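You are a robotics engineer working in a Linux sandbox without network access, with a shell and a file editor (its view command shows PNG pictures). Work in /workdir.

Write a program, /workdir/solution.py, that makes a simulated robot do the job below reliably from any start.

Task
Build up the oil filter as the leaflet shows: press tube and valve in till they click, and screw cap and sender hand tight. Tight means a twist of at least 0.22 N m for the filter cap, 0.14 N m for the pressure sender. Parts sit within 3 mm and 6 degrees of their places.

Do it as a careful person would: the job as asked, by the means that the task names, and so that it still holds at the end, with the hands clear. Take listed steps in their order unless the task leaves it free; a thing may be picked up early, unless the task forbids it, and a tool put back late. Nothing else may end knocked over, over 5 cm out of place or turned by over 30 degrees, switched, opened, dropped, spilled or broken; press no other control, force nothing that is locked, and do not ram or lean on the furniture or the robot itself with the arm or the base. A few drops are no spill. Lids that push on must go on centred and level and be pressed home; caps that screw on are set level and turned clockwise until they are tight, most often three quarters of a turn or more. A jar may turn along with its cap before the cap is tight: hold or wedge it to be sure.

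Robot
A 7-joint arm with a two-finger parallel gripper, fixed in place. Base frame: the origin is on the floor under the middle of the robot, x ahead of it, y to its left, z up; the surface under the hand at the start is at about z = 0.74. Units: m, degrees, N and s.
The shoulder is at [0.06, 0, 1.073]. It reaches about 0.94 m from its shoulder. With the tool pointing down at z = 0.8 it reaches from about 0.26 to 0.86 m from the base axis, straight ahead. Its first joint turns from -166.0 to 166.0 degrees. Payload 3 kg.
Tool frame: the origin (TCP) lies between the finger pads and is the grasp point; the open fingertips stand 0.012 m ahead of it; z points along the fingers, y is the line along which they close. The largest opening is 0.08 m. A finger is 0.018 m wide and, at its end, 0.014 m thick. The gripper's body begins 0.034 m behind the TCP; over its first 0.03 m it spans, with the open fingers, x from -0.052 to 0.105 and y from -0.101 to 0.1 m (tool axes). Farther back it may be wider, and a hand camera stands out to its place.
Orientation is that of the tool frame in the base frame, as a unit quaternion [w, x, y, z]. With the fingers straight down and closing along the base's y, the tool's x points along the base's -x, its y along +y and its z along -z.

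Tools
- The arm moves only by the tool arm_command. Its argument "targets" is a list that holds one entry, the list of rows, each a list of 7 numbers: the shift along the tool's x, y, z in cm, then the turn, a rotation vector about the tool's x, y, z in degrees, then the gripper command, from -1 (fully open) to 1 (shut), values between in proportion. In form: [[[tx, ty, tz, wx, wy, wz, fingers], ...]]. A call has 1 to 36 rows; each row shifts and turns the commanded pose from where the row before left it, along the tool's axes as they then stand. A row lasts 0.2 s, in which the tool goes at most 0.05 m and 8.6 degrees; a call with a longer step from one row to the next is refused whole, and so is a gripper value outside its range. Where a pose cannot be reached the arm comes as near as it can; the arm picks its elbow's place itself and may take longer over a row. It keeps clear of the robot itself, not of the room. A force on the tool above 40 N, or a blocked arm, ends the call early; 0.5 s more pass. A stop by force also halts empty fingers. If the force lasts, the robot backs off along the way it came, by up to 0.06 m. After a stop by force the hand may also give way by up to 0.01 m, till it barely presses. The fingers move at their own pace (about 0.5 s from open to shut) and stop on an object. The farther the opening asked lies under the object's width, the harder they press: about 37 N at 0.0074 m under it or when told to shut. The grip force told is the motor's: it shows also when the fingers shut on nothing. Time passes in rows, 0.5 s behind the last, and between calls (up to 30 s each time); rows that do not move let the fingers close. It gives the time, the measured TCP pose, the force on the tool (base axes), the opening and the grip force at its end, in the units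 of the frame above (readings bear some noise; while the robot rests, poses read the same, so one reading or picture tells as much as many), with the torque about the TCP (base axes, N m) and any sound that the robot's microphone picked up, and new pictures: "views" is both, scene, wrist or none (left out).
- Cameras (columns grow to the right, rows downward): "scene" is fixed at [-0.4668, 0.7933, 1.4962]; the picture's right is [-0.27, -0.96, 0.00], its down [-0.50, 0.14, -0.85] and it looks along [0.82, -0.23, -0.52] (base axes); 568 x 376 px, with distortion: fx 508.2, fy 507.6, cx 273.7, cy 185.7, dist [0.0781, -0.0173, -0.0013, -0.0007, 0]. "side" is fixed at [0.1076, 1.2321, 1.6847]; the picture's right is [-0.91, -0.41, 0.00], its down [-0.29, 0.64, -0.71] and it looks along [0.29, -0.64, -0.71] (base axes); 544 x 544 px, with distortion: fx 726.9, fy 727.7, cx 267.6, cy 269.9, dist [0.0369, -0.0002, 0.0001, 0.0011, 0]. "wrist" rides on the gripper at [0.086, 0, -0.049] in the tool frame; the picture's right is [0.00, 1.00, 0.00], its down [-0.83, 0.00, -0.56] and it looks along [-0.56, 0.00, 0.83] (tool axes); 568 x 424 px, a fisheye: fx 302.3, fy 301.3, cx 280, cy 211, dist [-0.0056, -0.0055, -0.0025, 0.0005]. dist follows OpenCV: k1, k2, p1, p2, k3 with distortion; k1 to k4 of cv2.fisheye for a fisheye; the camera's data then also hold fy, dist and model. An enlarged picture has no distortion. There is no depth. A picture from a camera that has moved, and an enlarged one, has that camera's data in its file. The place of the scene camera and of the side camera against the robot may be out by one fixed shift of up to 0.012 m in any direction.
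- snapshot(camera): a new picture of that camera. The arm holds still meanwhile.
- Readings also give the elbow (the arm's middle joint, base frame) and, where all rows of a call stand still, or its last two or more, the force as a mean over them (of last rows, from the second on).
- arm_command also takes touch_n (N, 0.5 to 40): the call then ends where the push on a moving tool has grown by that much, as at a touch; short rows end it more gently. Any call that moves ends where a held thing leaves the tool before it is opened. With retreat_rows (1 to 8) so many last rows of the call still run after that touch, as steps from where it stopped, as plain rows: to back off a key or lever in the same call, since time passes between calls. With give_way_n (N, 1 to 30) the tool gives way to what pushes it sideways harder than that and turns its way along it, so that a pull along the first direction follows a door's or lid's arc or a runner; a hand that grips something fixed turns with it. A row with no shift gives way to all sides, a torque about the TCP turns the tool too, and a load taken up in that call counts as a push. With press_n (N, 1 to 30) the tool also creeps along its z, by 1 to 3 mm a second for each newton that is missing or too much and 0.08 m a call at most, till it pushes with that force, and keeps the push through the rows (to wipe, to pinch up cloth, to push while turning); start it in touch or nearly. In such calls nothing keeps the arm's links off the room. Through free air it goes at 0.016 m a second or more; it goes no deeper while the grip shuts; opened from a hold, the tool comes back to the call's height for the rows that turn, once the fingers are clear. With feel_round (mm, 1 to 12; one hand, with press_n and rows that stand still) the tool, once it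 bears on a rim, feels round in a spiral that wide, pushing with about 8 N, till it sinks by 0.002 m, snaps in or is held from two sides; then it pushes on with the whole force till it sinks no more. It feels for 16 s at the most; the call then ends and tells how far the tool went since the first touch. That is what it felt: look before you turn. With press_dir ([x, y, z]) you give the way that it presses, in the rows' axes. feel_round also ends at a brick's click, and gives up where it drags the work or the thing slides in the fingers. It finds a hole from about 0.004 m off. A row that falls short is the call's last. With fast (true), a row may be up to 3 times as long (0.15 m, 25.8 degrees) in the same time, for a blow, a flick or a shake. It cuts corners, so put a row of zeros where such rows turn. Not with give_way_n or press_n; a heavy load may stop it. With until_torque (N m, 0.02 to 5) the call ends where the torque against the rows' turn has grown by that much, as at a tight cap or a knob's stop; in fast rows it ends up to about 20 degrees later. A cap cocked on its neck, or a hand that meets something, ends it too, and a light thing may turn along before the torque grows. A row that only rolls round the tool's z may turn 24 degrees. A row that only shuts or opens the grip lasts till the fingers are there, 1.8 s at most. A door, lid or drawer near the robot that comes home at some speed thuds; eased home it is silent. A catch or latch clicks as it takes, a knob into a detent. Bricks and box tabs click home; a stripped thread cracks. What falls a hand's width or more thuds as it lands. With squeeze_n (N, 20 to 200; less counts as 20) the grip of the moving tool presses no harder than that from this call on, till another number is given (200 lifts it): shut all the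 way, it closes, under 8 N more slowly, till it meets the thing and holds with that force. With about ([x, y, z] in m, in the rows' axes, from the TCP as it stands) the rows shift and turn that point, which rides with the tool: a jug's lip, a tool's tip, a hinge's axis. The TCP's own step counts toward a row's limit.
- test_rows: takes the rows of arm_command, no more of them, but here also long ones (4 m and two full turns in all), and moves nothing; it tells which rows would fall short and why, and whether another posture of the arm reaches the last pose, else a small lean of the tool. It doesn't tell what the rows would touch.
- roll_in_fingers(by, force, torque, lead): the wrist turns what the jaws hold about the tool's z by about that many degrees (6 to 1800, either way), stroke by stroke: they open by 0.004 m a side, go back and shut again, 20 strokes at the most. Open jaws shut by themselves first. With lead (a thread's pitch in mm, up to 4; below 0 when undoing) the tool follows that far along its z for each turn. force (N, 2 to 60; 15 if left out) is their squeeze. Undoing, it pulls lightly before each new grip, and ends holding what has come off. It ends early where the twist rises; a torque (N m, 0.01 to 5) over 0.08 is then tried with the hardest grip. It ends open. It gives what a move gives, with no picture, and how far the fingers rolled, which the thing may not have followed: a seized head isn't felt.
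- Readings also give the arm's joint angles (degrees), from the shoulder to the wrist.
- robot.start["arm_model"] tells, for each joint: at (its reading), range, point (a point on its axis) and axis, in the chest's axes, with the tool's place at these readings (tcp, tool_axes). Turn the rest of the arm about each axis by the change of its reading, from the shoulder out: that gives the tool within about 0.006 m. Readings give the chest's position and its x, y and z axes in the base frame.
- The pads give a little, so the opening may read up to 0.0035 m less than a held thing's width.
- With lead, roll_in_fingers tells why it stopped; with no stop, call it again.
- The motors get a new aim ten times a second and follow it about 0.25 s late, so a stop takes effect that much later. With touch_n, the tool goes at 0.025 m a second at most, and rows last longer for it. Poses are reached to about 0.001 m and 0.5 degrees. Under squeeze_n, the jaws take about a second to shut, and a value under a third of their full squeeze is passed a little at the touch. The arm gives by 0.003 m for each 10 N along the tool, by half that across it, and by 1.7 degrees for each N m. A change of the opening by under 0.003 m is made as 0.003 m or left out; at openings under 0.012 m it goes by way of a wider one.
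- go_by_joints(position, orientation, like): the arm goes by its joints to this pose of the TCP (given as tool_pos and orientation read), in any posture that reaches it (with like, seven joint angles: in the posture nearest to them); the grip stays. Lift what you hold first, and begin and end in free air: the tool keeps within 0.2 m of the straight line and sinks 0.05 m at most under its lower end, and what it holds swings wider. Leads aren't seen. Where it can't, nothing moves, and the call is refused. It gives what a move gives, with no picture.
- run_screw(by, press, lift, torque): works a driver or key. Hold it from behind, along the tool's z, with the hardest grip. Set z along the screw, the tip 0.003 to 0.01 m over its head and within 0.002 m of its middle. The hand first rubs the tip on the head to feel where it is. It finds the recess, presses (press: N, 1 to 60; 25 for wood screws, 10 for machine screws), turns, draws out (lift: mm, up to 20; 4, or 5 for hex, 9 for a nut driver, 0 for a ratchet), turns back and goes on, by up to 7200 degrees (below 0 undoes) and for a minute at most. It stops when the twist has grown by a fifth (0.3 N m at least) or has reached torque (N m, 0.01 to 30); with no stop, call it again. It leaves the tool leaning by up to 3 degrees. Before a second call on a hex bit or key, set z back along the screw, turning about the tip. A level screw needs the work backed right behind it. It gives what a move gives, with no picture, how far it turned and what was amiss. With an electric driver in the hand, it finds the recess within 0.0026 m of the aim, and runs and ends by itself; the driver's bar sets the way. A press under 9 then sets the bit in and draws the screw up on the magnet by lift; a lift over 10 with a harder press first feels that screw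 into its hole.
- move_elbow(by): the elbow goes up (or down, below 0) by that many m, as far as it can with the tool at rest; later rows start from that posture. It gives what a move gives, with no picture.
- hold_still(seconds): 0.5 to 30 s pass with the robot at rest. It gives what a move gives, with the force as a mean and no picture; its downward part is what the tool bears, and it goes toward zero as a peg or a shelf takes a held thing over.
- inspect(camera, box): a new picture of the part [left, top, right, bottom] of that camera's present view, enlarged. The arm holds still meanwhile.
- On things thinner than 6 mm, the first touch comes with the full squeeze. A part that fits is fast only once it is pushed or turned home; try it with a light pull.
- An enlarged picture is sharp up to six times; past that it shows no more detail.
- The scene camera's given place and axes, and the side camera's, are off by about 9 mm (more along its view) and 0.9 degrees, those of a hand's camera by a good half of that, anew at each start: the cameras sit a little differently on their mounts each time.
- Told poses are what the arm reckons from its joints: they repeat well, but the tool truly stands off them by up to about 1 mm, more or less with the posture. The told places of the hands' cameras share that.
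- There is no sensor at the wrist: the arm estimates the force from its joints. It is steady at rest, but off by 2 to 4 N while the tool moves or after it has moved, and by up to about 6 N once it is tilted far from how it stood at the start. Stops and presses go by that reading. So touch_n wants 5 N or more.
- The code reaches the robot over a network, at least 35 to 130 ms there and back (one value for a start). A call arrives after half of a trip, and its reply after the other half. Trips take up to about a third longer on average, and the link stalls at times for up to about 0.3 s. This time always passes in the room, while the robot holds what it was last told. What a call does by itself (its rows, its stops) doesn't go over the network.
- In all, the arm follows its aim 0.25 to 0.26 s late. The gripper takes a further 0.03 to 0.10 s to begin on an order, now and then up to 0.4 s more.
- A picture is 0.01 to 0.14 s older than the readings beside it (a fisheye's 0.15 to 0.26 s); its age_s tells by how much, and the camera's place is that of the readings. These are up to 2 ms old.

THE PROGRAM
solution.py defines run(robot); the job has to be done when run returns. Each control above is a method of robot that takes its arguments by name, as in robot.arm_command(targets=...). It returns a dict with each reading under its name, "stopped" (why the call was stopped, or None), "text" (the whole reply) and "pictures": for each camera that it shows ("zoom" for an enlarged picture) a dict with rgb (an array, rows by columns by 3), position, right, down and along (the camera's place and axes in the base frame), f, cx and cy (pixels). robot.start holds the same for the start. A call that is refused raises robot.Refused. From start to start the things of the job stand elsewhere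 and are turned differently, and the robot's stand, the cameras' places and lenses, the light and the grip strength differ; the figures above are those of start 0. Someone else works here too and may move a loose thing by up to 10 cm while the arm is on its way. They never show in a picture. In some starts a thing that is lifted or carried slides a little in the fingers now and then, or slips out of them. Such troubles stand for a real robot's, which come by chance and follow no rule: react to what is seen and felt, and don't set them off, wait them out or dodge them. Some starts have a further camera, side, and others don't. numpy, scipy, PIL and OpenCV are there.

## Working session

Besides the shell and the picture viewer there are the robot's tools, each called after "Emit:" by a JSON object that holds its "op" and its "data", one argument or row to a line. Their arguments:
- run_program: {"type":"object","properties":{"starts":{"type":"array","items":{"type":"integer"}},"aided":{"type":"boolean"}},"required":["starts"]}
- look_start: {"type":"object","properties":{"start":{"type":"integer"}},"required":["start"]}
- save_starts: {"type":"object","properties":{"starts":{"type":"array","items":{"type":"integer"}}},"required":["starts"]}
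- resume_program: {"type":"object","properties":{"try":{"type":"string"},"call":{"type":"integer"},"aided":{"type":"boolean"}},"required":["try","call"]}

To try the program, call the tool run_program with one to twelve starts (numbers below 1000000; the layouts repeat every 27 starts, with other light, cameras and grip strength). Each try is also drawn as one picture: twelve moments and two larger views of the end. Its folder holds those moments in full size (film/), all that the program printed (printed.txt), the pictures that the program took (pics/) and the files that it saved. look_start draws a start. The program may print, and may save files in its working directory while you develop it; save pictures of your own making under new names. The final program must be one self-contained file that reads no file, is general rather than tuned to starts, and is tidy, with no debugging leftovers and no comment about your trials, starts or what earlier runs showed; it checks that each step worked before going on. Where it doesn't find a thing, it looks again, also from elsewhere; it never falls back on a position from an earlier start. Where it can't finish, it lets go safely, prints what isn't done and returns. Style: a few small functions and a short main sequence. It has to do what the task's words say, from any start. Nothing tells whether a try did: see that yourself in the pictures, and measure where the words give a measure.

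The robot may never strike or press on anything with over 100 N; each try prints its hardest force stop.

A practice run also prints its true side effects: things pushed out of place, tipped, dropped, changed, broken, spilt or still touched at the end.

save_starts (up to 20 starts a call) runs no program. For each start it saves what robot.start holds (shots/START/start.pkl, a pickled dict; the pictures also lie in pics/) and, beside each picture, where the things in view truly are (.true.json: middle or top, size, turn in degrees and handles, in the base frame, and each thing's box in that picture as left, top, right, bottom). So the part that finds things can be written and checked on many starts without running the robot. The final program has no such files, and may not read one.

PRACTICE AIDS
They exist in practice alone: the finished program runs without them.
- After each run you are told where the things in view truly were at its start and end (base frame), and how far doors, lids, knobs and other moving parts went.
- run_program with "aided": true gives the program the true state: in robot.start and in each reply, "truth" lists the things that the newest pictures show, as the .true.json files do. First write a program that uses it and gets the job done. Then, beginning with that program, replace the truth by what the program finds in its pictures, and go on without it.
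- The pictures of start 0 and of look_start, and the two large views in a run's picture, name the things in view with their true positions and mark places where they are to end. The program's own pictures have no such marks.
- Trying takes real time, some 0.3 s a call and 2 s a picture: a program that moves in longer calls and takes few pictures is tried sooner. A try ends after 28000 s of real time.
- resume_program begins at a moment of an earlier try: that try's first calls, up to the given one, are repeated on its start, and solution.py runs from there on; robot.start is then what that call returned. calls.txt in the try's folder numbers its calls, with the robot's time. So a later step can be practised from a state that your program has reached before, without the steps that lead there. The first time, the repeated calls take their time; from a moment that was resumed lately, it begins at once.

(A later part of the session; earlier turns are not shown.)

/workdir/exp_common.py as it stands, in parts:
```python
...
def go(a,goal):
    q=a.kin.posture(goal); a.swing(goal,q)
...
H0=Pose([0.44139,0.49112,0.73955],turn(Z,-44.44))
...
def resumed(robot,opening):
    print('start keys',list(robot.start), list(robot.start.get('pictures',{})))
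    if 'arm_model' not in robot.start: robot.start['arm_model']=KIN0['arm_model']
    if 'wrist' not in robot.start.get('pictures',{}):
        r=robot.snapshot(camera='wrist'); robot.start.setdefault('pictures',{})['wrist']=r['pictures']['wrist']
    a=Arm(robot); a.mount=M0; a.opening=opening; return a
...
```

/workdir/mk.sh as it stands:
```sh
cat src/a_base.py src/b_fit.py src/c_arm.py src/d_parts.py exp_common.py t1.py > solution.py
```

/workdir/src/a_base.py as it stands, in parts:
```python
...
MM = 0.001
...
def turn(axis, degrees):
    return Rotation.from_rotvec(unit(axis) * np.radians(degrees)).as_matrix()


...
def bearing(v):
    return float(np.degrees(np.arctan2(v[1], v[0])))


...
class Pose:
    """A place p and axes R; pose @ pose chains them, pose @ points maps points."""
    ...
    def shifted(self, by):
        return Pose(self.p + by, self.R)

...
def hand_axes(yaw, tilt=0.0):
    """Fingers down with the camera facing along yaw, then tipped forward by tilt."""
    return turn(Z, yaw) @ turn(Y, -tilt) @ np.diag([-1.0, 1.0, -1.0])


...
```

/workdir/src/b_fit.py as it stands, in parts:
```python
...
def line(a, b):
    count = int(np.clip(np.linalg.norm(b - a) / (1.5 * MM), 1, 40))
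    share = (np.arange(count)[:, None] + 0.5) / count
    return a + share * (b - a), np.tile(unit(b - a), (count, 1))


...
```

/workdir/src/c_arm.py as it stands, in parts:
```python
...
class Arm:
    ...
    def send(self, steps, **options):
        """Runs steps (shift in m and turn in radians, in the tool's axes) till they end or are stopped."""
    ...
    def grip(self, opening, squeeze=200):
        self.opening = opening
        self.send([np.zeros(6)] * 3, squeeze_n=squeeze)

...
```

```bash
cd /workdir && cut -c1-160 runs/024*/printed.txt | head -36
```

```text
start keys ['stopped', 'text', 't', 'tool_pos', 'orientation', 'force', 'wrist_torque', 'width', 'grasp_force', 'joint angles', 'elbow', 'chest position', 'ches
at t/g 320.2 0.0 p [0.4983 0.4351 0.8086] F [ 3.3 -1.  -0.5] T [ 0.21  0.33 -0.12] w 0.0316 | 
       ([0.499, 0.435, 0.796], -169.0, 0) hand yaw 10.7
turn -0.10 t/g 327.3 35.7 p [0.4982 0.4352 0.8079] F [2.7 1.1 2.7] T [-0.06  0.12  0.11] w 0.0203 | 
       ([0.499, 0.435, 0.795], 81.0, 0) hand yaw -99.6
turn 0.00 t/g 339.3 36.0 p [0.4983 0.4348 0.8062] F [3.1 0.5 5.8] T [-0.01  0.28  0.04] w 0.0205 | 
       ([0.498, 0.435, 0.795], -29.0, 0) hand yaw -99.4
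turn -0.04 t/g 351.8 35.4 p [0.4982 0.4348 0.8048] F [1.9 3.  4.4] T [-0.16  0.04  0.05] w 0.0203 | 
       ([0.499, 0.435, 0.794], -145.0, 0) hand yaw -99.5
turn -0.09 t/g 363.5 35.1 p [0.4985 0.4351 0.8043] F [4.1 5.6 1.7] T [-0.14  0.2   0.03] w 0.0205 | 
       ([0.499, 0.435, 0.794], 90.0, 0) hand yaw -99.3
turn -0.06 t/g 376.2 35.6 p [0.4984 0.4347 0.8036] F [1.5 1.4 3.6] T [0.12 0.16 0.07] w 0.0205 | 
       ([0.499, 0.435, 0.793], -22.0, 0) hand yaw -99.7
turn -0.05 t/g 388.6 36.7 p [0.4982 0.434  0.8033] F [3.4 1.1 3.6] T [-0.01  0.3   0.24] w 0.0205 | 
       ([0.499, 0.435, 0.793], -157.0, 0) hand yaw -99.6
turn -0.20 t/g 400.2 36.2 p [0.4984 0.434  0.8029] F [-2.2 -2.6  3.8] T [-0.18  0.07  0.03] w 0.0205 | 
       ([0.499, 0.435, 0.792], 91.0, 0) hand yaw -99.4
turn -0.18 t/g 412.5 35.7 p [0.498  0.4327 0.8025] F [-4.1 -8.6  5.6] T [-0.32  0.22  0.19] w 0.0205 | 
       ([0.499, 0.435, 0.792], -19.0, 0) hand yaw -99.5
turn -0.09 t/g 424.8 36.5 p [0.4978 0.4318 0.8019] F [ -9.5 -17.    3.1] T [-0.32  0.27 -0.04] w 0.0205 | 
       ([0.499, 0.435, 0.791], -92.0, 0) hand yaw -99.7
turn 0.05 t/g 436.9 36.6 p [0.5014 0.4278 0.8043] F [ 0.7 -1.7  4.1] T [-0.2  -0.06  0.05] w 0.0181 | stopped in row 15: the force on the tool passed its limit 
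       ([0.499, 0.435, 0.791], -109.0, 0) hand yaw -67.1
creep t/g 438.5 37.1 p [0.5012 0.4278 0.8043] F [-0.3 -2.8  5. ] T [0.01 0.05 0.02] w 0.0181 | 
       ([0.499, 0.435, 0.791], -111.0, 0) hand yaw -69.1
creep t/g 440.1 37.1 p [0.5009 0.4277 0.8043] F [-2.7 -3.   4.7] T [-0.02  0.13  0.1 ] w 0.0181 | 
       ([0.499, 0.435, 0.791], -113.0, 0) hand yaw -71.0
creep t/g 441.8 37.2 p [0.5007 0.4274 0.8042] F [-2.3 -2.5  5. ] T [-0.09  0.14  0.09] w 0.0181 | 
       ([0.499, 0.435, 0.791], -115.0, 0) hand yaw -72.7
creep t/g 443.4 36.8 p [0.5004 0.4273 0.8042] F [-1.6 -2.7  4.9] T [-0.2   0.21  0.1 ] w 0.0181 | 
       ([0.499, 0.435, 0.791], -117.0, 0) hand yaw -74.7
creep t/g 445.0 36.5 p [0.5002 0.4273 0.8042] F [-3.4 -5.9  5.2] T [-0.21  0.21  0.07] w 0.0181 | 
       ([0.499, 0.435, 0.791], -119.0, 0) hand yaw -76.5
creep t/g 446.6 37.4 p [0.5    0.4273 0.8042] F [-6.  -5.7  5.7] T [-0.19  0.2  -0.03] w 0.0181 | 
       ([0.499, 0.435, 0.791], -121.0, 0) hand yaw -78.7
creep t/g 448.2 37.2 p [0.4997 0.4272 0.8042] F [-5.9 -5.4  6.2] T [-0.17  0.12  0.06] w 0.0181 | 
```

```bash
cd /workdir && cat > t1.py <<'EOF'
def tr(a,n='pressure sender'):
    r=a.robot.snapshot(camera='side')
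    for t in r['truth']:
        if t['name']==n: return t['centre'][2],t['yaw'],t['tilt']
def run(robot):
    a=resumed(robot,0.032)
    def st(tag): print(tag,'p',a.pose.p,'F',a.force,'T',a.torque,'w',a.width,tr(a),'hand',round(bearing(a.pose.R[:,1])-90,1),(a.stopped or '')[:40],[l for l in a.text.split('\n') if 'heard' in l])
    B=H0@np.array([0.08,0,0.0319])+[0.0003,0,0]; hy=bearing(H0.R[:,0])
    G=Pose(41*MM*Z,hand_axes(0,-35))
    P=Pose(B,turn(Z,hy+55))@G
    go(a,P.shifted(0.12*Z)); a.line(P,0.02); st('at')
    for k in range(18):
        a.grip(0,200); t0=a.torque[2]
        a.line(Pose(a.pose.p-0.00053*Z,turn(Z,-110)@a.pose.R),spin=8,rest=2); st('turn %.2f'%t0)
        if a.stopped or a.torque[2]-t0>0.35: break
        a.grip(0.032)
        a.line(P.shifted(-min(0.0074,0.00053*(k+1))*Z),spin=8)
    a.grip(0.032); a.line(P.shifted(-0.0074*Z),spin=8); st('open'); a.grip(0,200); st('shut')
    for k in range(8):
        a.send([np.r_[0,0,0,a.pose.R.T@Z*np.radians(-1)]]*2+[np.zeros(6)]*3); st('creep')
EOF
sh mk.sh
```

```text
(no output)
```

Emit:
{"op": "resume_program", "data": {
  "try": "023_start0",
  "call": 240,
  "aided": true
}}

```text
start 0: the program ran to its end; ended at 414 s after 63 calls; force stops 1, the hardest at 46 N; side effects: filter sender is still touched; picture: runs/025_start0/film.png
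truly, at the start (base frame, m): filter element middle [0.585, 0.54, 0.771], turned 90.0 degrees; sealing ring middle [0.565, 0.363, 0.766], turned -43.0 degrees; centre tube middle [0.615, 0.452, 0.783], turned -43.0 degrees; bypass valve middle [0.365, 0.392, 0.751], turned -59.0 degrees; filter cap middle [0.366, 0.674, 0.773], turned -95.0 degrees; pressure sender middle [0.635, 0.239, 0.751], turned -2.0 degrees; slim relay middle [0.159, 0.716, 0.763], turned -45.0 degrees; cube relay middle [0.122, 0.753, 0.763], turned -45.0 degrees; cube relay middle [0.199, 0.756, 0.763], turned -45.0 degrees
truly, at the end (base frame, m): sealing ring middle [0.442, 0.492, 0.782], turned -45.0 degrees; filter cap middle [0.442, 0.491, 0.831], turned -64.0 degrees; pressure sender middle [0.499, 0.435, 0.792], turned 126.0 degrees; parts board middle [0.592, 0.392, 0.752], turned -43.0 degrees; leaflet middle [0.685, 0.706, 0.873], turned -45.0 degrees; cube relay middle [0.199, 0.756, 0.763], turned -45.0 degrees; slim relay middle [0.159, 0.716, 0.763], turned -45.0 degrees; fuse puller middle [0.238, 0.795, 0.765], turned -45.0 degrees
start keys ['stopped', 'text', 't', 'tool_pos', 'orientation', 'force', 'wrist_torque', 'width', 'grasp_force', 'joint angles', 'elbow', 'chest position', 'chest axes', '4.54 times; it has an f, cx and cy of its own', 'truth', 'pictures', 'arm_model'] ['zoom']
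at p [0.4993 0.4356 0.8121] F [ 3.6 -0.7 -0.4] T [ 0.19  0.33 -0.12] w 0.0316 (0.796, -169.0, 0) hand 10.2  []
turn -0.09 p [0.4982 0.4343 0.8111] F [ 1.4 -1.5  0.9] T [-0.15  0.14 -0.01] w 0.0178 (0.795, 81.0, 0) hand -99.8  []
turn -0.06 p [0.4982 0.4341 0.811 ] F [ 1.3 -2.8  1.2] T [-0.08  0.13  0.07] w 0.0178 (0.795, -29.0, 0) hand -99.2  []
turn 0.00 p [0.4984 0.4344 0.811 ] F [-1.5 -1.6  0.3] T [0.   0.04 0.02] w 0.0178 (0.794, -139.0, 0) hand -99.5  []
turn -0.23 p [0.4982 0.434  0.8112] F [ 1.3 -3.6  0.2] T [ 0.   -0.01  0.1 ] w 0.0178 (0.794, 111.0, 0) hand -99.3  []
turn -0.27 p [0.4983 0.4327 0.81  ] F [ -5.9 -12.3   0.1] T [0.19 0.28 0.05] w 0.0178 (0.793, 1.0, 0) hand -99.3  []
turn -0.05 p [0.4978 0.4319 0.8097] F [ -8.9 -16.6   2.3] T [-0.32  0.3   0.21] w 0.0178 (0.793, -108.0, 0) hand -99.3  []
turn 0.10 p [0.4981 0.4324 0.809 ] F [-12.7 -24.3   3.1] T [-0.35  0.26  0.05] w 0.0178 (0.792, 136.0, 0) hand -99.8  []
turn 0.03 p [0.5032 0.4298 0.8094] F [ 0.  -1.7  3.2] T [-0.12  0.15  0.01] w 0.0178 (0.792, 142.0, 0) hand -46.2 stopped in row 9: the force on the tool  []
open p [0.4997 0.4361 0.8043] F [ 2.7 -1.   0.3] T [ 0.08  0.19 -0.15] w 0.0319 (0.792, 142.0, 0) hand 10.3  []
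shut p [0.4999 0.4352 0.8043] F [ 2.4 -2.8  0.7] T [-0.01  0.16 -0.05] w 0.0203 (0.792, 142.0, 0) hand 10.2  []
creep p [0.4999 0.4351 0.8043] F [ 3.3 -3.4  0.4] T [-0.01  0.15 -0.07] w 0.0203 (0.792, 140.0, 0) hand 8.4  []
creep p [0.4999 0.4351 0.8043] F [ 2.6 -3.6  0.1] T [ 0.1   0.12 -0.07] w 0.0203 (0.792, 138.0, 0) hand 6.6  []
creep p [0.4999 0.435  0.8043] F [ 3.4 -3.7 -0.4] T [ 0.05  0.21 -0.06] w 0.0203 (0.792, 136.0, 0) hand 4.3  []
creep p [0.4999 0.435  0.8043] F [ 4.  -2.9 -0.4] T [0.07 0.31 0.06] w 0.0203 (0.792, 134.0, 0) hand 2.4  []
creep p [0.4999 0.4349 0.8043] F [ 4.1 -2.8 -0.1] T [ 0.04  0.19 -0.02] w 0.0203 (0.792, 132.0, 0) hand 0.4  []
creep p [0.4999 0.4349 0.8043] F [ 5.  -2.7  0. ] T [-0.02  0.29  0.05] w 0.0203 (0.792, 130.0, 0) hand -1.6  []
creep p [0.4999 0.4348 0.8043] F [ 4.5 -2.5 -0.4] T [-0.02  0.3  -0.03] w 0.0203 (0.792, 128.0, 0) hand -3.4  []
creep p [0.4999 0.4348 0.8043] F [ 4.7 -2.5 -0.7] T [-0.08  0.4   0.05] w 0.0203 (0.792, 126.0, 0) hand -5.6  []
```

```bash
cd /workdir && cat > t1.py <<'EOF'
def run(robot):
    a=resumed(robot,0.032)
    B=H0@np.array([0.08,0,0.0319])+[0.0003,0,0]; hy=bearing(H0.R[:,0])
    G=Pose(41*MM*Z,hand_axes(0,-35))
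    P=Pose(B,turn(Z,hy+55))@G
    def st(tag): print(tag,'dp',((a.pose.p-P.p)*1e3).round(1),'F',a.force,'w',a.width,'hand',round(bearing(a.pose.R[:,1])-90,1),'q',np.degrees(a.q).round(),(a.stopped or '')[:40])
    go(a,P.shifted(0.12*Z)); a.line(P,0.02); st('at')
    for k in range(6):
        a.grip(0,200); st('shut')
        a.line(Pose(a.pose.p-0.00053*Z,turn(Z,-110)@a.pose.R),spin=8,rest=2); st('turn')
        if a.stopped: break
        a.grip(0.032); st('open')
        a.line(P.shifted(-min(0.0074,0.00053*(k+1))*Z),spin=8); st('back')
EOF
sh mk.sh
```

```text
(no output)
```

Emit:
{"op": "resume_program", "data": {
  "try": "023_start0",
  "call": 240,
  "aided": true
}}

```text
start 0: the program ran to its end; ended at 379 s after 27 calls; force stops 0; side effects: none; picture: runs/026_start0/film.png
truly, at the start (base frame, m): filter element middle [0.585, 0.54, 0.771], turned 90.0 degrees; sealing ring middle [0.565, 0.363, 0.766], turned -43.0 degrees; centre tube middle [0.615, 0.452, 0.783], turned -43.0 degrees; bypass valve middle [0.365, 0.392, 0.751], turned -59.0 degrees; filter cap middle [0.366, 0.674, 0.773], turned -95.0 degrees; pressure sender middle [0.635, 0.239, 0.751], turned -2.0 degrees; slim relay middle [0.159, 0.716, 0.763], turned -45.0 degrees; cube relay middle [0.122, 0.753, 0.763], turned -45.0 degrees; cube relay middle [0.199, 0.756, 0.763], turned -45.0 degrees
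truly, at the end (base frame, m): sealing ring middle [0.442, 0.492, 0.782], turned -45.0 degrees; filter cap middle [0.442, 0.491, 0.831], turned -64.0 degrees; pressure sender middle [0.499, 0.435, 0.793], turned -110.0 degrees; parts board middle [0.592, 0.392, 0.752], turned -43.0 degrees; leaflet middle [0.685, 0.706, 0.873], turned -45.0 degrees; cube relay middle [0.199, 0.756, 0.763], turned -45.0 degrees; slim relay middle [0.159, 0.716, 0.763], turned -45.0 degrees; fuse puller middle [0.238, 0.795, 0.765], turned -45.0 degrees
, 'arm_model'] ['zoom']
at dp [-0.4  1.2  0.6] F [ 3.8 -1.1 -0.8] w 0.0316 hand 10.5 q [39. 50.  1. 79. 16. 82. 22.] 
shut dp [-0.4 -0.2  0.3] F [ 4.6 -3.6  0.3] w 0.0178 hand 10.9 q [39. 50.  1. 79. 16. 82. 22.] 
turn dp [-0.5 -0.4 -0.1] F [ 2.1 -1.6 -0.4] w 0.0178 hand -99.5 q [ 38.  33.   9. 117.  86.  15.  62.] 
open dp [-0.3  1.1 -0.4] F [ 0.6  0.1 -0.6] w 0.0319 hand -99.5 q [ 38.  33.   9. 117.  86.  15.  62.] 
back dp [-0.5 -0.6 -1. ] F [ 1.9 -0.3  0.7] w 0.0319 hand 11.0 q [37. 51.  4. 79. 14. 82. 23.] 
shut dp [-0.6 -0.1 -0.8] F [1.8 0.6 1.3] w 0.0178 hand 11.0 q [37. 51.  4. 79. 14. 82. 24.] 
turn dp [-0.4 -0.3 -1.2] F [-0.8 -0.2  0.3] w 0.0178 hand -99.1 q [ 38.  33.  10. 117.  86.  15.  61.] 
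open dp [-0.4 -0.1  0.1] F [1.9 0.2 0.2] w 0.0319 hand -99.1 q [ 38.  33.  10. 117.  86.  15.  62.] 
back dp [ 0.2 -0.3 -1.9] F [ 2.4  0.8 -0.3] w 0.0319 hand 10.5 q [37. 51.  4. 79. 14. 81. 24.] 
shut dp [ 0.1  0.1 -2. ] F [2.2 2.1 0.1] w 0.0178 hand 10.4 q [37. 51.  4. 79. 14. 81. 24.] 
turn dp [-0.6 -1.  -2.5] F [-0.4 -1.3 -0.2] w 0.0178 hand -99.7 q [ 36.  33.  11. 117.  86.  14.  61.] 
open dp [-0.3 -0.  -2.4] F [ 1.6  0.6 -0.1] w 0.0319 hand -99.2 q [ 36.  33.  11. 117.  85.  14.  62.] 
back dp [-0.1 -0.8 -1.5] F [ 2.6 -0.4  0.2] w 0.0319 hand 10.3 q [37. 51.  4. 79. 14. 82. 24.] 
shut dp [-0.1 -0.1 -1.3] F [2.6 1.1 0.3] w 0.0178 hand 10.3 q [37. 51.  4. 79. 14. 82. 24.] 
turn dp [-0.4 -0.5 -1.8] F [-0.8  1.1 -0.1] w 0.0178 hand -99.6 q [ 36.  33.  11. 117.  86.  14.  61.] 
open dp [ 0.5 -0.1 -1.5] F [ 1.8 -0.4 -0.1] w 0.0319 hand -99.6 q [ 36.  33.  11. 117.  86.  14.  61.] 
back dp [ 0.3 -0.  -2.6] F [1.4 0.4 0.8] w 0.0319 hand 10.7 q [36. 51.  5. 79. 13. 81. 24.] 
shut dp [ 0.3 -0.1 -2.2] F [1.5 0.1 1.1] w 0.0178 hand 10.5 q [36. 51.  5. 79. 13. 81. 24.] 
turn dp [-0.6 -0.9 -2.8] F [-0.5 -2.1 -0.2] w 0.0178 hand -99.6 q [ 35.  33.  13. 117.  85.  13.  62.] 
open dp [-0.4 -0.  -2.6] F [ 1.5  0.1 -0.8] w 0.0319 hand -99.6 q [ 35.  33.  13. 117.  85.  13.  62.] 
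back dp [-0.  -0.7 -1.7] F [ 3.   1.2 -0.3] w 0.0319 hand 10.7 q [36. 51.  5. 79. 13. 82. 24.] 
shut dp [-0.   0.2 -1.7] F [ 2.9  3.1 -0.1] w 0.0178 hand 10.7 q [36. 51.  5. 79. 13. 82. 24.] 
turn dp [-0.5 -0.7 -2.2] F [ 0.4 -3.5  0. ] w 0.0178 hand -99.6 q [ 35.  33.  13. 117.  85.  13.  62.] 
open dp [-0.   0.2 -2.6] F [ 2.4 -1.  -0.2] w 0.0319 hand -99.3 q [ 35.  33.  13. 117.  85.  13.  62.] 
back dp [-0.2 -0.3 -2.2] F [ 1.3 -0.6 -0.2] w 0.0319 hand 10.5 q [35. 51.  6. 80. 12. 81. 25.]
```

```bash
cd /workdir && sed -i 's/for k in range(6):/for k in range(16):/; s/.q.,np.degrees(a.q).round(),/"Tz",a.torque[2],/' t1.py && sed -i "s/def st(tag): print(/def st(tag): print(k,/; s/    G=Pose(41/    k=0; G=Pose(41/" t1.py && sh mk.sh
```

```text
(no output)
```

Emit:
{"op": "resume_program", "data": {
  "try": "023_start0",
  "call": 240,
  "aided": true
}}

```text
start 0: the program ran to its end; ended at 443 s after 53 calls; force stops 1, the hardest at 47 N; side effects: filter sender is still touched; picture: runs/027_start0/film.png
truly, at the start (base frame, m): filter element middle [0.585, 0.54, 0.771], turned 90.0 degrees; sealing ring middle [0.565, 0.363, 0.766], turned -43.0 degrees; centre tube middle [0.615, 0.452, 0.783], turned -43.0 degrees; bypass valve middle [0.365, 0.392, 0.751], turned -59.0 degrees; filter cap middle [0.366, 0.674, 0.773], turned -95.0 degrees; pressure sender middle [0.635, 0.239, 0.751], turned -2.0 degrees; slim relay middle [0.159, 0.716, 0.763], turned -45.0 degrees; cube relay middle [0.122, 0.753, 0.763], turned -45.0 degrees; cube relay middle [0.199, 0.756, 0.763], turned -45.0 degrees
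truly, at the end (base frame, m): sealing ring middle [0.442, 0.492, 0.782], turned -45.0 degrees; filter cap middle [0.442, 0.491, 0.831], turned -64.0 degrees; pressure sender middle [0.499, 0.435, 0.79], turned -10.0 degrees; parts board middle [0.592, 0.392, 0.752], turned -43.0 degrees; leaflet middle [0.685, 0.706, 0.873], turned -45.0 degrees; cube relay middle [0.199, 0.756, 0.763], turned -45.0 degrees; slim relay middle [0.159, 0.716, 0.763], turned -45.0 degrees
 F [-2.2 -1.7  0.2] w 0.0178 hand -99.3 Tz 0.11 
4 open dp [ 0.3 -0.1 -1.8] F [ 1.8 -0.2 -0.4] w 0.0319 hand -99.3 Tz -0.02 
4 back dp [ 0.2 -0.2 -2.7] F [ 3.6  0.6 -1. ] w 0.0319 hand 10.8 Tz -0.08 
5 shut dp [-0.2 -0.2 -3.2] F [ 3.3  1.3 -0.4] w 0.0178 hand 11.0 Tz -0.07 
5 turn dp [-0.3 -0.3 -3.8] F [ 2.2 -3.6 -0.2] w 0.0178 hand -99.4 Tz 0.03 
5 open dp [-0.1  0.3 -2.9] F [ 2.2 -1.  -0.6] w 0.0319 hand -99.4 Tz 0.03 
5 back dp [-0.1 -0.3 -2.5] F [ 1.2 -0.7  0. ] w 0.0319 hand 10.7 Tz -0.13 
6 shut dp [-0.2 -0.1 -2.5] F [1. 0. 0.] w 0.0178 hand 10.6 Tz -0.14 
6 turn dp [-0.4 -0.2 -3. ] F [ 1.1 -3.1  0.8] w 0.0178 hand -99.4 Tz 0.0 
6 open dp [-0.   0.5 -2.7] F [ 2.3 -0.5  0.7] w 0.0319 hand -99.4 Tz 0.07 
6 back dp [-0.  -0.4 -3.6] F [2.6 0.9 1.4] w 0.0319 hand 11.0 Tz 0.09 
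7 shut dp [-0.2 -0.  -3.6] F [2.6 2.1 1.5] w 0.0181 hand 10.9 Tz 0.05 
7 turn dp [-0.7 -0.7 -3.9] F [ 0.7 -2.   1.8] w 0.0181 hand -99.3 Tz -0.05 
7 open dp [-0.7 -0.7 -3.9] F [ 1.9 -1.7  1.7] w 0.0321 hand -99.3 Tz -0.08 
7 back dp [ 0.3  0.3 -4.8] F [ 1.7 -0.6  0.3] w 0.0321 hand 11.0 Tz -0.11 
8 shut dp [ 0.4  0.1 -4.8] F [ 1.4 -2.   0.4] w 0.0178 hand 10.3 Tz -0.08 
8 turn dp [-0.5 -1.1 -5.2] F [ 0.2 -2.9  1.5] w 0.0178 hand -99.8 Tz -0.04 
8 open dp [-0.5 -1.2 -5.2] F [ 3.1 -0.1  1.5] w 0.0319 hand -99.9 Tz -0.04 
8 back dp [ 1.4  1.3 -4.3] F [ 1.3 -0.1  0.4] w 0.0319 hand 11.3 Tz -0.08 
9 shut dp [ 1.9  0.4 -4.2] F [ 2.  -3.5  0.9] w 0.0178 hand 11.3 Tz -0.05 
9 turn dp [-0.7 -2.4 -4.7] F [ -4.9 -11.2  -0.2] w 0.0178 hand -99.0 Tz -0.01 
9 open dp [-0.7 -2.5 -4.8] F [ 2.8  0.8 -0.2] w 0.0319 hand -98.9 Tz 0.05 
9 back dp [ 1.6  3.9 -4.9] F [1.  0.9 0.4] w 0.0319 hand 10.6 Tz -0.06 
10 shut dp [ 2.5  0.5 -4.7] F [-0.3 -8.4  2.2] w 0.0178 hand 10.6 Tz -0.06 
10 turn dp [-1.1 -3.2 -5. ] F [-11.1 -19.1   2. ] w 0.0178 hand -99.3 Tz -0.04 
10 open dp [-1.2 -3.3 -5. ] F [ 1.7 -0.8  0.4] w 0.0319 hand -99.2 Tz -0.03 
10 back dp [ 3.4  6.6 -4.8] F [ 3.3 -0.3  0. ] w 0.0319 hand 10.6 Tz -0.07 
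11 shut dp [ 4.8  1.  -5.1] F [  1.1 -15.6   4.4] w 0.0178 hand 10.6 Tz -0.06 
11 turn dp [-1.1 -4.4 -5.8] F [-17.1 -30.3   6.9] w 0.0178 hand -99.8 Tz 0.18 
11 open dp [-1.2 -4.5 -5.8] F [2.7 0.8 0.7] w 0.0319 hand -99.7 Tz 0.04 
11 back dp [ 5.2  8.  -7. ] F [ 0.5 -4.2 -0.7] w 0.0324 hand 11.0 Tz -0.08 
12 shut dp [ 6.9  1.3 -7. ] F [  0.  -19.5   2.1] w 0.0178 hand 10.9 Tz 0.09 
12 turn dp [ 5.1 -5.  -7. ] F [ 2.  -1.   4.4] w 0.0178 hand -42.3 Tz 0.21 stopped in row 9: the force on the tool
```

```bash
cd /workdir && cut -c1-130 runs/027*/printed.txt | sed -n 18,42p
```

```text
3 back dp [-0.2  0.2 -1.8] F [1.9 0.7 0.9] w 0.0319 hand 11.1 Tz 0.03 
4 shut dp [ 0.2 -0.1 -1.6] F [1.4 1.7 1.3] w 0.0178 hand 11.0 Tz 0.07 
4 turn dp [-0.3 -0.8 -2.3] F [-2.2 -1.7  0.2] w 0.0178 hand -99.3 Tz 0.11 
4 open dp [ 0.3 -0.1 -1.8] F [ 1.8 -0.2 -0.4] w 0.0319 hand -99.3 Tz -0.02 
4 back dp [ 0.2 -0.2 -2.7] F [ 3.6  0.6 -1. ] w 0.0319 hand 10.8 Tz -0.08 
5 shut dp [-0.2 -0.2 -3.2] F [ 3.3  1.3 -0.4] w 0.0178 hand 11.0 Tz -0.07 
5 turn dp [-0.3 -0.3 -3.8] F [ 2.2 -3.6 -0.2] w 0.0178 hand -99.4 Tz 0.03 
5 open dp [-0.1  0.3 -2.9] F [ 2.2 -1.  -0.6] w 0.0319 hand -99.4 Tz 0.03 
5 back dp [-0.1 -0.3 -2.5] F [ 1.2 -0.7  0. ] w 0.0319 hand 10.7 Tz -0.13 
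6 shut dp [-0.2 -0.1 -2.5] F [1. 0. 0.] w 0.0178 hand 10.6 Tz -0.14 
6 turn dp [-0.4 -0.2 -3. ] F [ 1.1 -3.1  0.8] w 0.0178 hand -99.4 Tz 0.0 
6 open dp [-0.   0.5 -2.7] F [ 2.3 -0.5  0.7] w 0.0319 hand -99.4 Tz 0.07 
6 back dp [-0.  -0.4 -3.6] F [2.6 0.9 1.4] w 0.0319 hand 11.0 Tz 0.09 
7 shut dp [-0.2 -0.  -3.6] F [2.6 2.1 1.5] w 0.0181 hand 10.9 Tz 0.05 
7 turn dp [-0.7 -0.7 -3.9] F [ 0.7 -2.   1.8] w 0.0181 hand -99.3 Tz -0.05 
7 open dp [-0.7 -0.7 -3.9] F [ 1.9 -1.7  1.7] w 0.0321 hand -99.3 Tz -0.08 
7 back dp [ 0.3  0.3 -4.8] F [ 1.7 -0.6  0.3] w 0.0321 hand 11.0 Tz -0.11 
8 shut dp [ 0.4  0.1 -4.8] F [ 1.4 -2.   0.4] w 0.0178 hand 10.3 Tz -0.08 
8 turn dp [-0.5 -1.1 -5.2] F [ 0.2 -2.9  1.5] w 0.0178 hand -99.8 Tz -0.04 
8 open dp [-0.5 -1.2 -5.2] F [ 3.1 -0.1  1.5] w 0.0319 hand -99.9 Tz -0.04 
8 back dp [ 1.4  1.3 -4.3] F [ 1.3 -0.1  0.4] w 0.0319 hand 11.3 Tz -0.08 
9 shut dp [ 1.9  0.4 -4.2] F [ 2.  -3.5  0.9] w 0.0178 hand 11.3 Tz -0.05 
9 turn dp [-0.7 -2.4 -4.7] F [ -4.9 -11.2  -0.2] w 0.0178 hand -99.0 Tz -0.01 
9 open dp [-0.7 -2.5 -4.8] F [ 2.8  0.8 -0.2] w 0.0319 hand -98.9 Tz 0.05 
9 back dp [ 1.6  3.9 -4.9] F [1.  0.9 0.4] w 0.0319 hand 10.6 Tz -0.06 
```

```bash
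cd /workdir && ls -la && cat mk.sh && cat src/a_base.py
```

```text
total 132
drwxr-xr-x  8 agent agent  4096 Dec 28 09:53 .
drwxr-xr-x 22 root  root   4096 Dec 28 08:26 ..
-rw-r--r--  1 agent agent   437 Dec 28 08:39 cal0.pkl
-rw-r--r--  1 agent agent  2630 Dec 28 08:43 dev.py
-rw-r--r--  1 agent agent  4006 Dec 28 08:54 exp_common.py
-rw-r--r--  1 agent agent   421 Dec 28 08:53 exp_fmt.py
-rw-r--r--  1 agent agent  1099 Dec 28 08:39 g1.py
-rw-r--r--  1 agent agent  1403 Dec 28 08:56 g2.py
-rw-r--r--  1 agent agent  2122 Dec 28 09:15 g3.py
-rw-r--r--  1 agent agent  1150 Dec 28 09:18 g3b.py
-rw-r--r--  1 agent agent   555 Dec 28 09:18 g4.py
-rw-r--r--  1 agent agent  1031 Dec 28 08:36 k1.py
-rw-r--r--  1 agent agent   585 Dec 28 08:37 k2.py
-rw-r--r--  1 agent agent  2347 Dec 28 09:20 k3.py
-rw-r--r--  1 agent agent   609 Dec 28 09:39 k4.py
-rw-r--r--  1 agent agent  3221 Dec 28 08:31 lib0.py
-rw-r--r--  1 agent agent    93 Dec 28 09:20 mk.sh
-rw-r--r--  1 agent agent   813 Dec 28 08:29 mont.py
drwxr-xr-x  2 agent agent  4096 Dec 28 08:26 pics
drwxr-xr-x 27 agent agent  4096 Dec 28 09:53 runs
drwxr-xr-x 29 agent agent  4096 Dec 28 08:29 shots
-rw-r--r--  1 agent agent 24698 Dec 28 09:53 solution.py
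drwxr-xr-x  2 agent agent  4096 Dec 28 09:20 src
drwxr-xr-x  3 agent agent  4096 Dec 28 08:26 start0
-rw-r--r--  1 agent agent   686 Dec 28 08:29 summ.py
-rw-r--r--  1 agent agent   695 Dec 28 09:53 t1.py
drwxr-xr-x  2 agent agent  4096 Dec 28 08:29 v
cat src/a_base.py src/b_fit.py src/c_arm.py src/d_parts.py exp_common.py t1.py > solution.py
import numpy as np
import cv2
from scipy import ndimage
from scipy.spatial.transform import Rotation

MM = 0.001
X, Y, Z = np.eye(3)


class Trouble(Exception):
    """A step did not work out."""


# ---------------------------------------------------------------- geometry

def unit(v):
    v = np.asarray(v, float)
    return v / np.linalg.norm(v, axis=-1, keepdims=True)


def turn(axis, degrees):
    return Rotation.from_rotvec(unit(axis) * np.radians(degrees)).as_matrix()


def heading(degrees):
    return np.array([np.cos(np.radians(degrees)), np.sin(np.radians(degrees)), 0.0])


def bearing(v):
    return float(np.degrees(np.arctan2(v[1], v[0])))


def angle_between(a, b):
    return float(np.degrees(np.arccos(np.clip(unit(a) @ unit(b), -1, 1))))


def frame(z, x):
    """The axes whose third is z and whose first is as near to x as can be."""
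    z = unit(z)
    x = unit(x - z * (z @ x))
    return np.column_stack([x, np.cross(z, x), z])


class Pose:
    """A place p and axes R; pose @ pose chains them, pose @ points maps points."""

    def __init__(self, p=(0, 0, 0), R=np.eye(3)):
        self.p, self.R = np.array(p, float), np.array(R, float)

    def __matmul__(self, other):
        if isinstance(other, Pose):
            return Pose(self.p + self.R @ other.p, self.R @ other.R)
        return np.asarray(other) @ self.R.T + self.p

    @property
    def inv(self):
        return Pose(-self.R.T @ self.p, self.R.T)

    @property
    def z(self):
        return self.R[:, 2]

    def shifted(self, by):
        return Pose(self.p + by, self.R)

    def nudged(self, step):
        """Shifted by step[:3] and turned about its own place by the rotation vector step[3:]."""
        return Pose(self.p + step[:3], Rotation.from_rotvec(step[3:]).as_matrix() @ self.R)

    def step_to(self, other):
        return np.r_[other.p - self.p, Rotation.from_matrix(other.R @ self.R.T).as_rotvec()]


def hand_axes(yaw, tilt=0.0):
    """Fingers down with the camera facing along yaw, then tipped forward by tilt."""
    return turn(Z, yaw) @ turn(Y, -tilt) @ np.diag([-1.0, 1.0, -1.0])


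# ---------------------------------------------------------------- kinematics

class Kinematics:
    def __init__(self, start):
        model, chest = start["arm_model"], np.array(start["chest position"])
        self.zero = np.radians(model["at"])
        self.low, self.high = np.radians(model["range"]).T
        self.points, self.axes = np.array(model["point"]) + chest, unit(model["axis"])
        tool_axes = Rotation.from_matrix(np.array(model["tool_axes"]).T).as_matrix()
        self.tool = Pose(np.array(model["tcp"]) + chest, tool_axes)
        self.shoulder = self.points[1]

    def chain(self, q):
        """The tool's pose, and a point and the axis of each joint."""
        turns = Rotation.from_rotvec(self.axes * (q - self.zero)[:, None]).as_matrix()
        link, points, axes = Pose(), [], []
        for point, axis, R in zip(self.points, self.axes, turns):
            points.append(link @ point)
            axes.append(link.R @ axis)
            link = link @ Pose(point - R @ point, R)
        return link @ self.tool, np.array(points), np.array(axes)

    def margin(self, q):
        """Degrees left to the nearest joint limit."""
        return float(np.degrees(np.minimum(q - self.low, self.high - q).min()))

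    def solve(self, goal, q, ease=True):
        """Joint angles near q that reach the goal, or None; ease lets them drift off their limits."""
        weights = np.r_[1, 1, 1, 0.3, 0.3, 0.3]
        for i in range(60):
            tool, points, axes = self.chain(q)
            error = tool.step_to(goal) * weights
            if np.linalg.norm(error) < 2e-4 and (i > 14 or not ease):
                return q
            J = np.vstack([np.cross(axes, tool.p - points).T, axes.T]) * weights[:, None]
            inverse = J.T @ np.linalg.inv(J @ J.T + 1e-4 * np.eye(6))
            step = inverse @ error
            if ease and i < 14:
                push = np.maximum(0, self.low + 0.6 - q) - np.maximum(0, q - self.high + 0.6)
                push[[2, 4]] -= q[[2, 4]] * [0.25, 0.05]
                step += push - inverse @ (J @ push)
            q = np.clip(q + step * min(1, 0.4 / np.abs(step).max()), self.low, self.high)
        return None

    def posture(self, goal):
        """An elbow-up posture for the goal, or None."""
        wrist = goal.p - 0.2 * goal.z - self.shoulder
        if np.linalg.norm(wrist) > 0.8:
            return None
        q = np.radians([bearing(wrist), 15, 0, 115, 0, 50, 0])
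        tool = self.chain(q)[0]
        upright = Rotation.align_vectors([tool.z], [goal.z])[0].as_matrix()
        offset = tool.R.T @ upright @ goal.R[:, 0]
        middle = (self.low[6] + self.high[6]) / 2
        q[6] = (np.arctan2(offset[1], offset[0]) - middle + np.pi) % (2 * np.pi) - np.pi + middle
        return self.solve(goal, np.clip(q, self.low, self.high))
```

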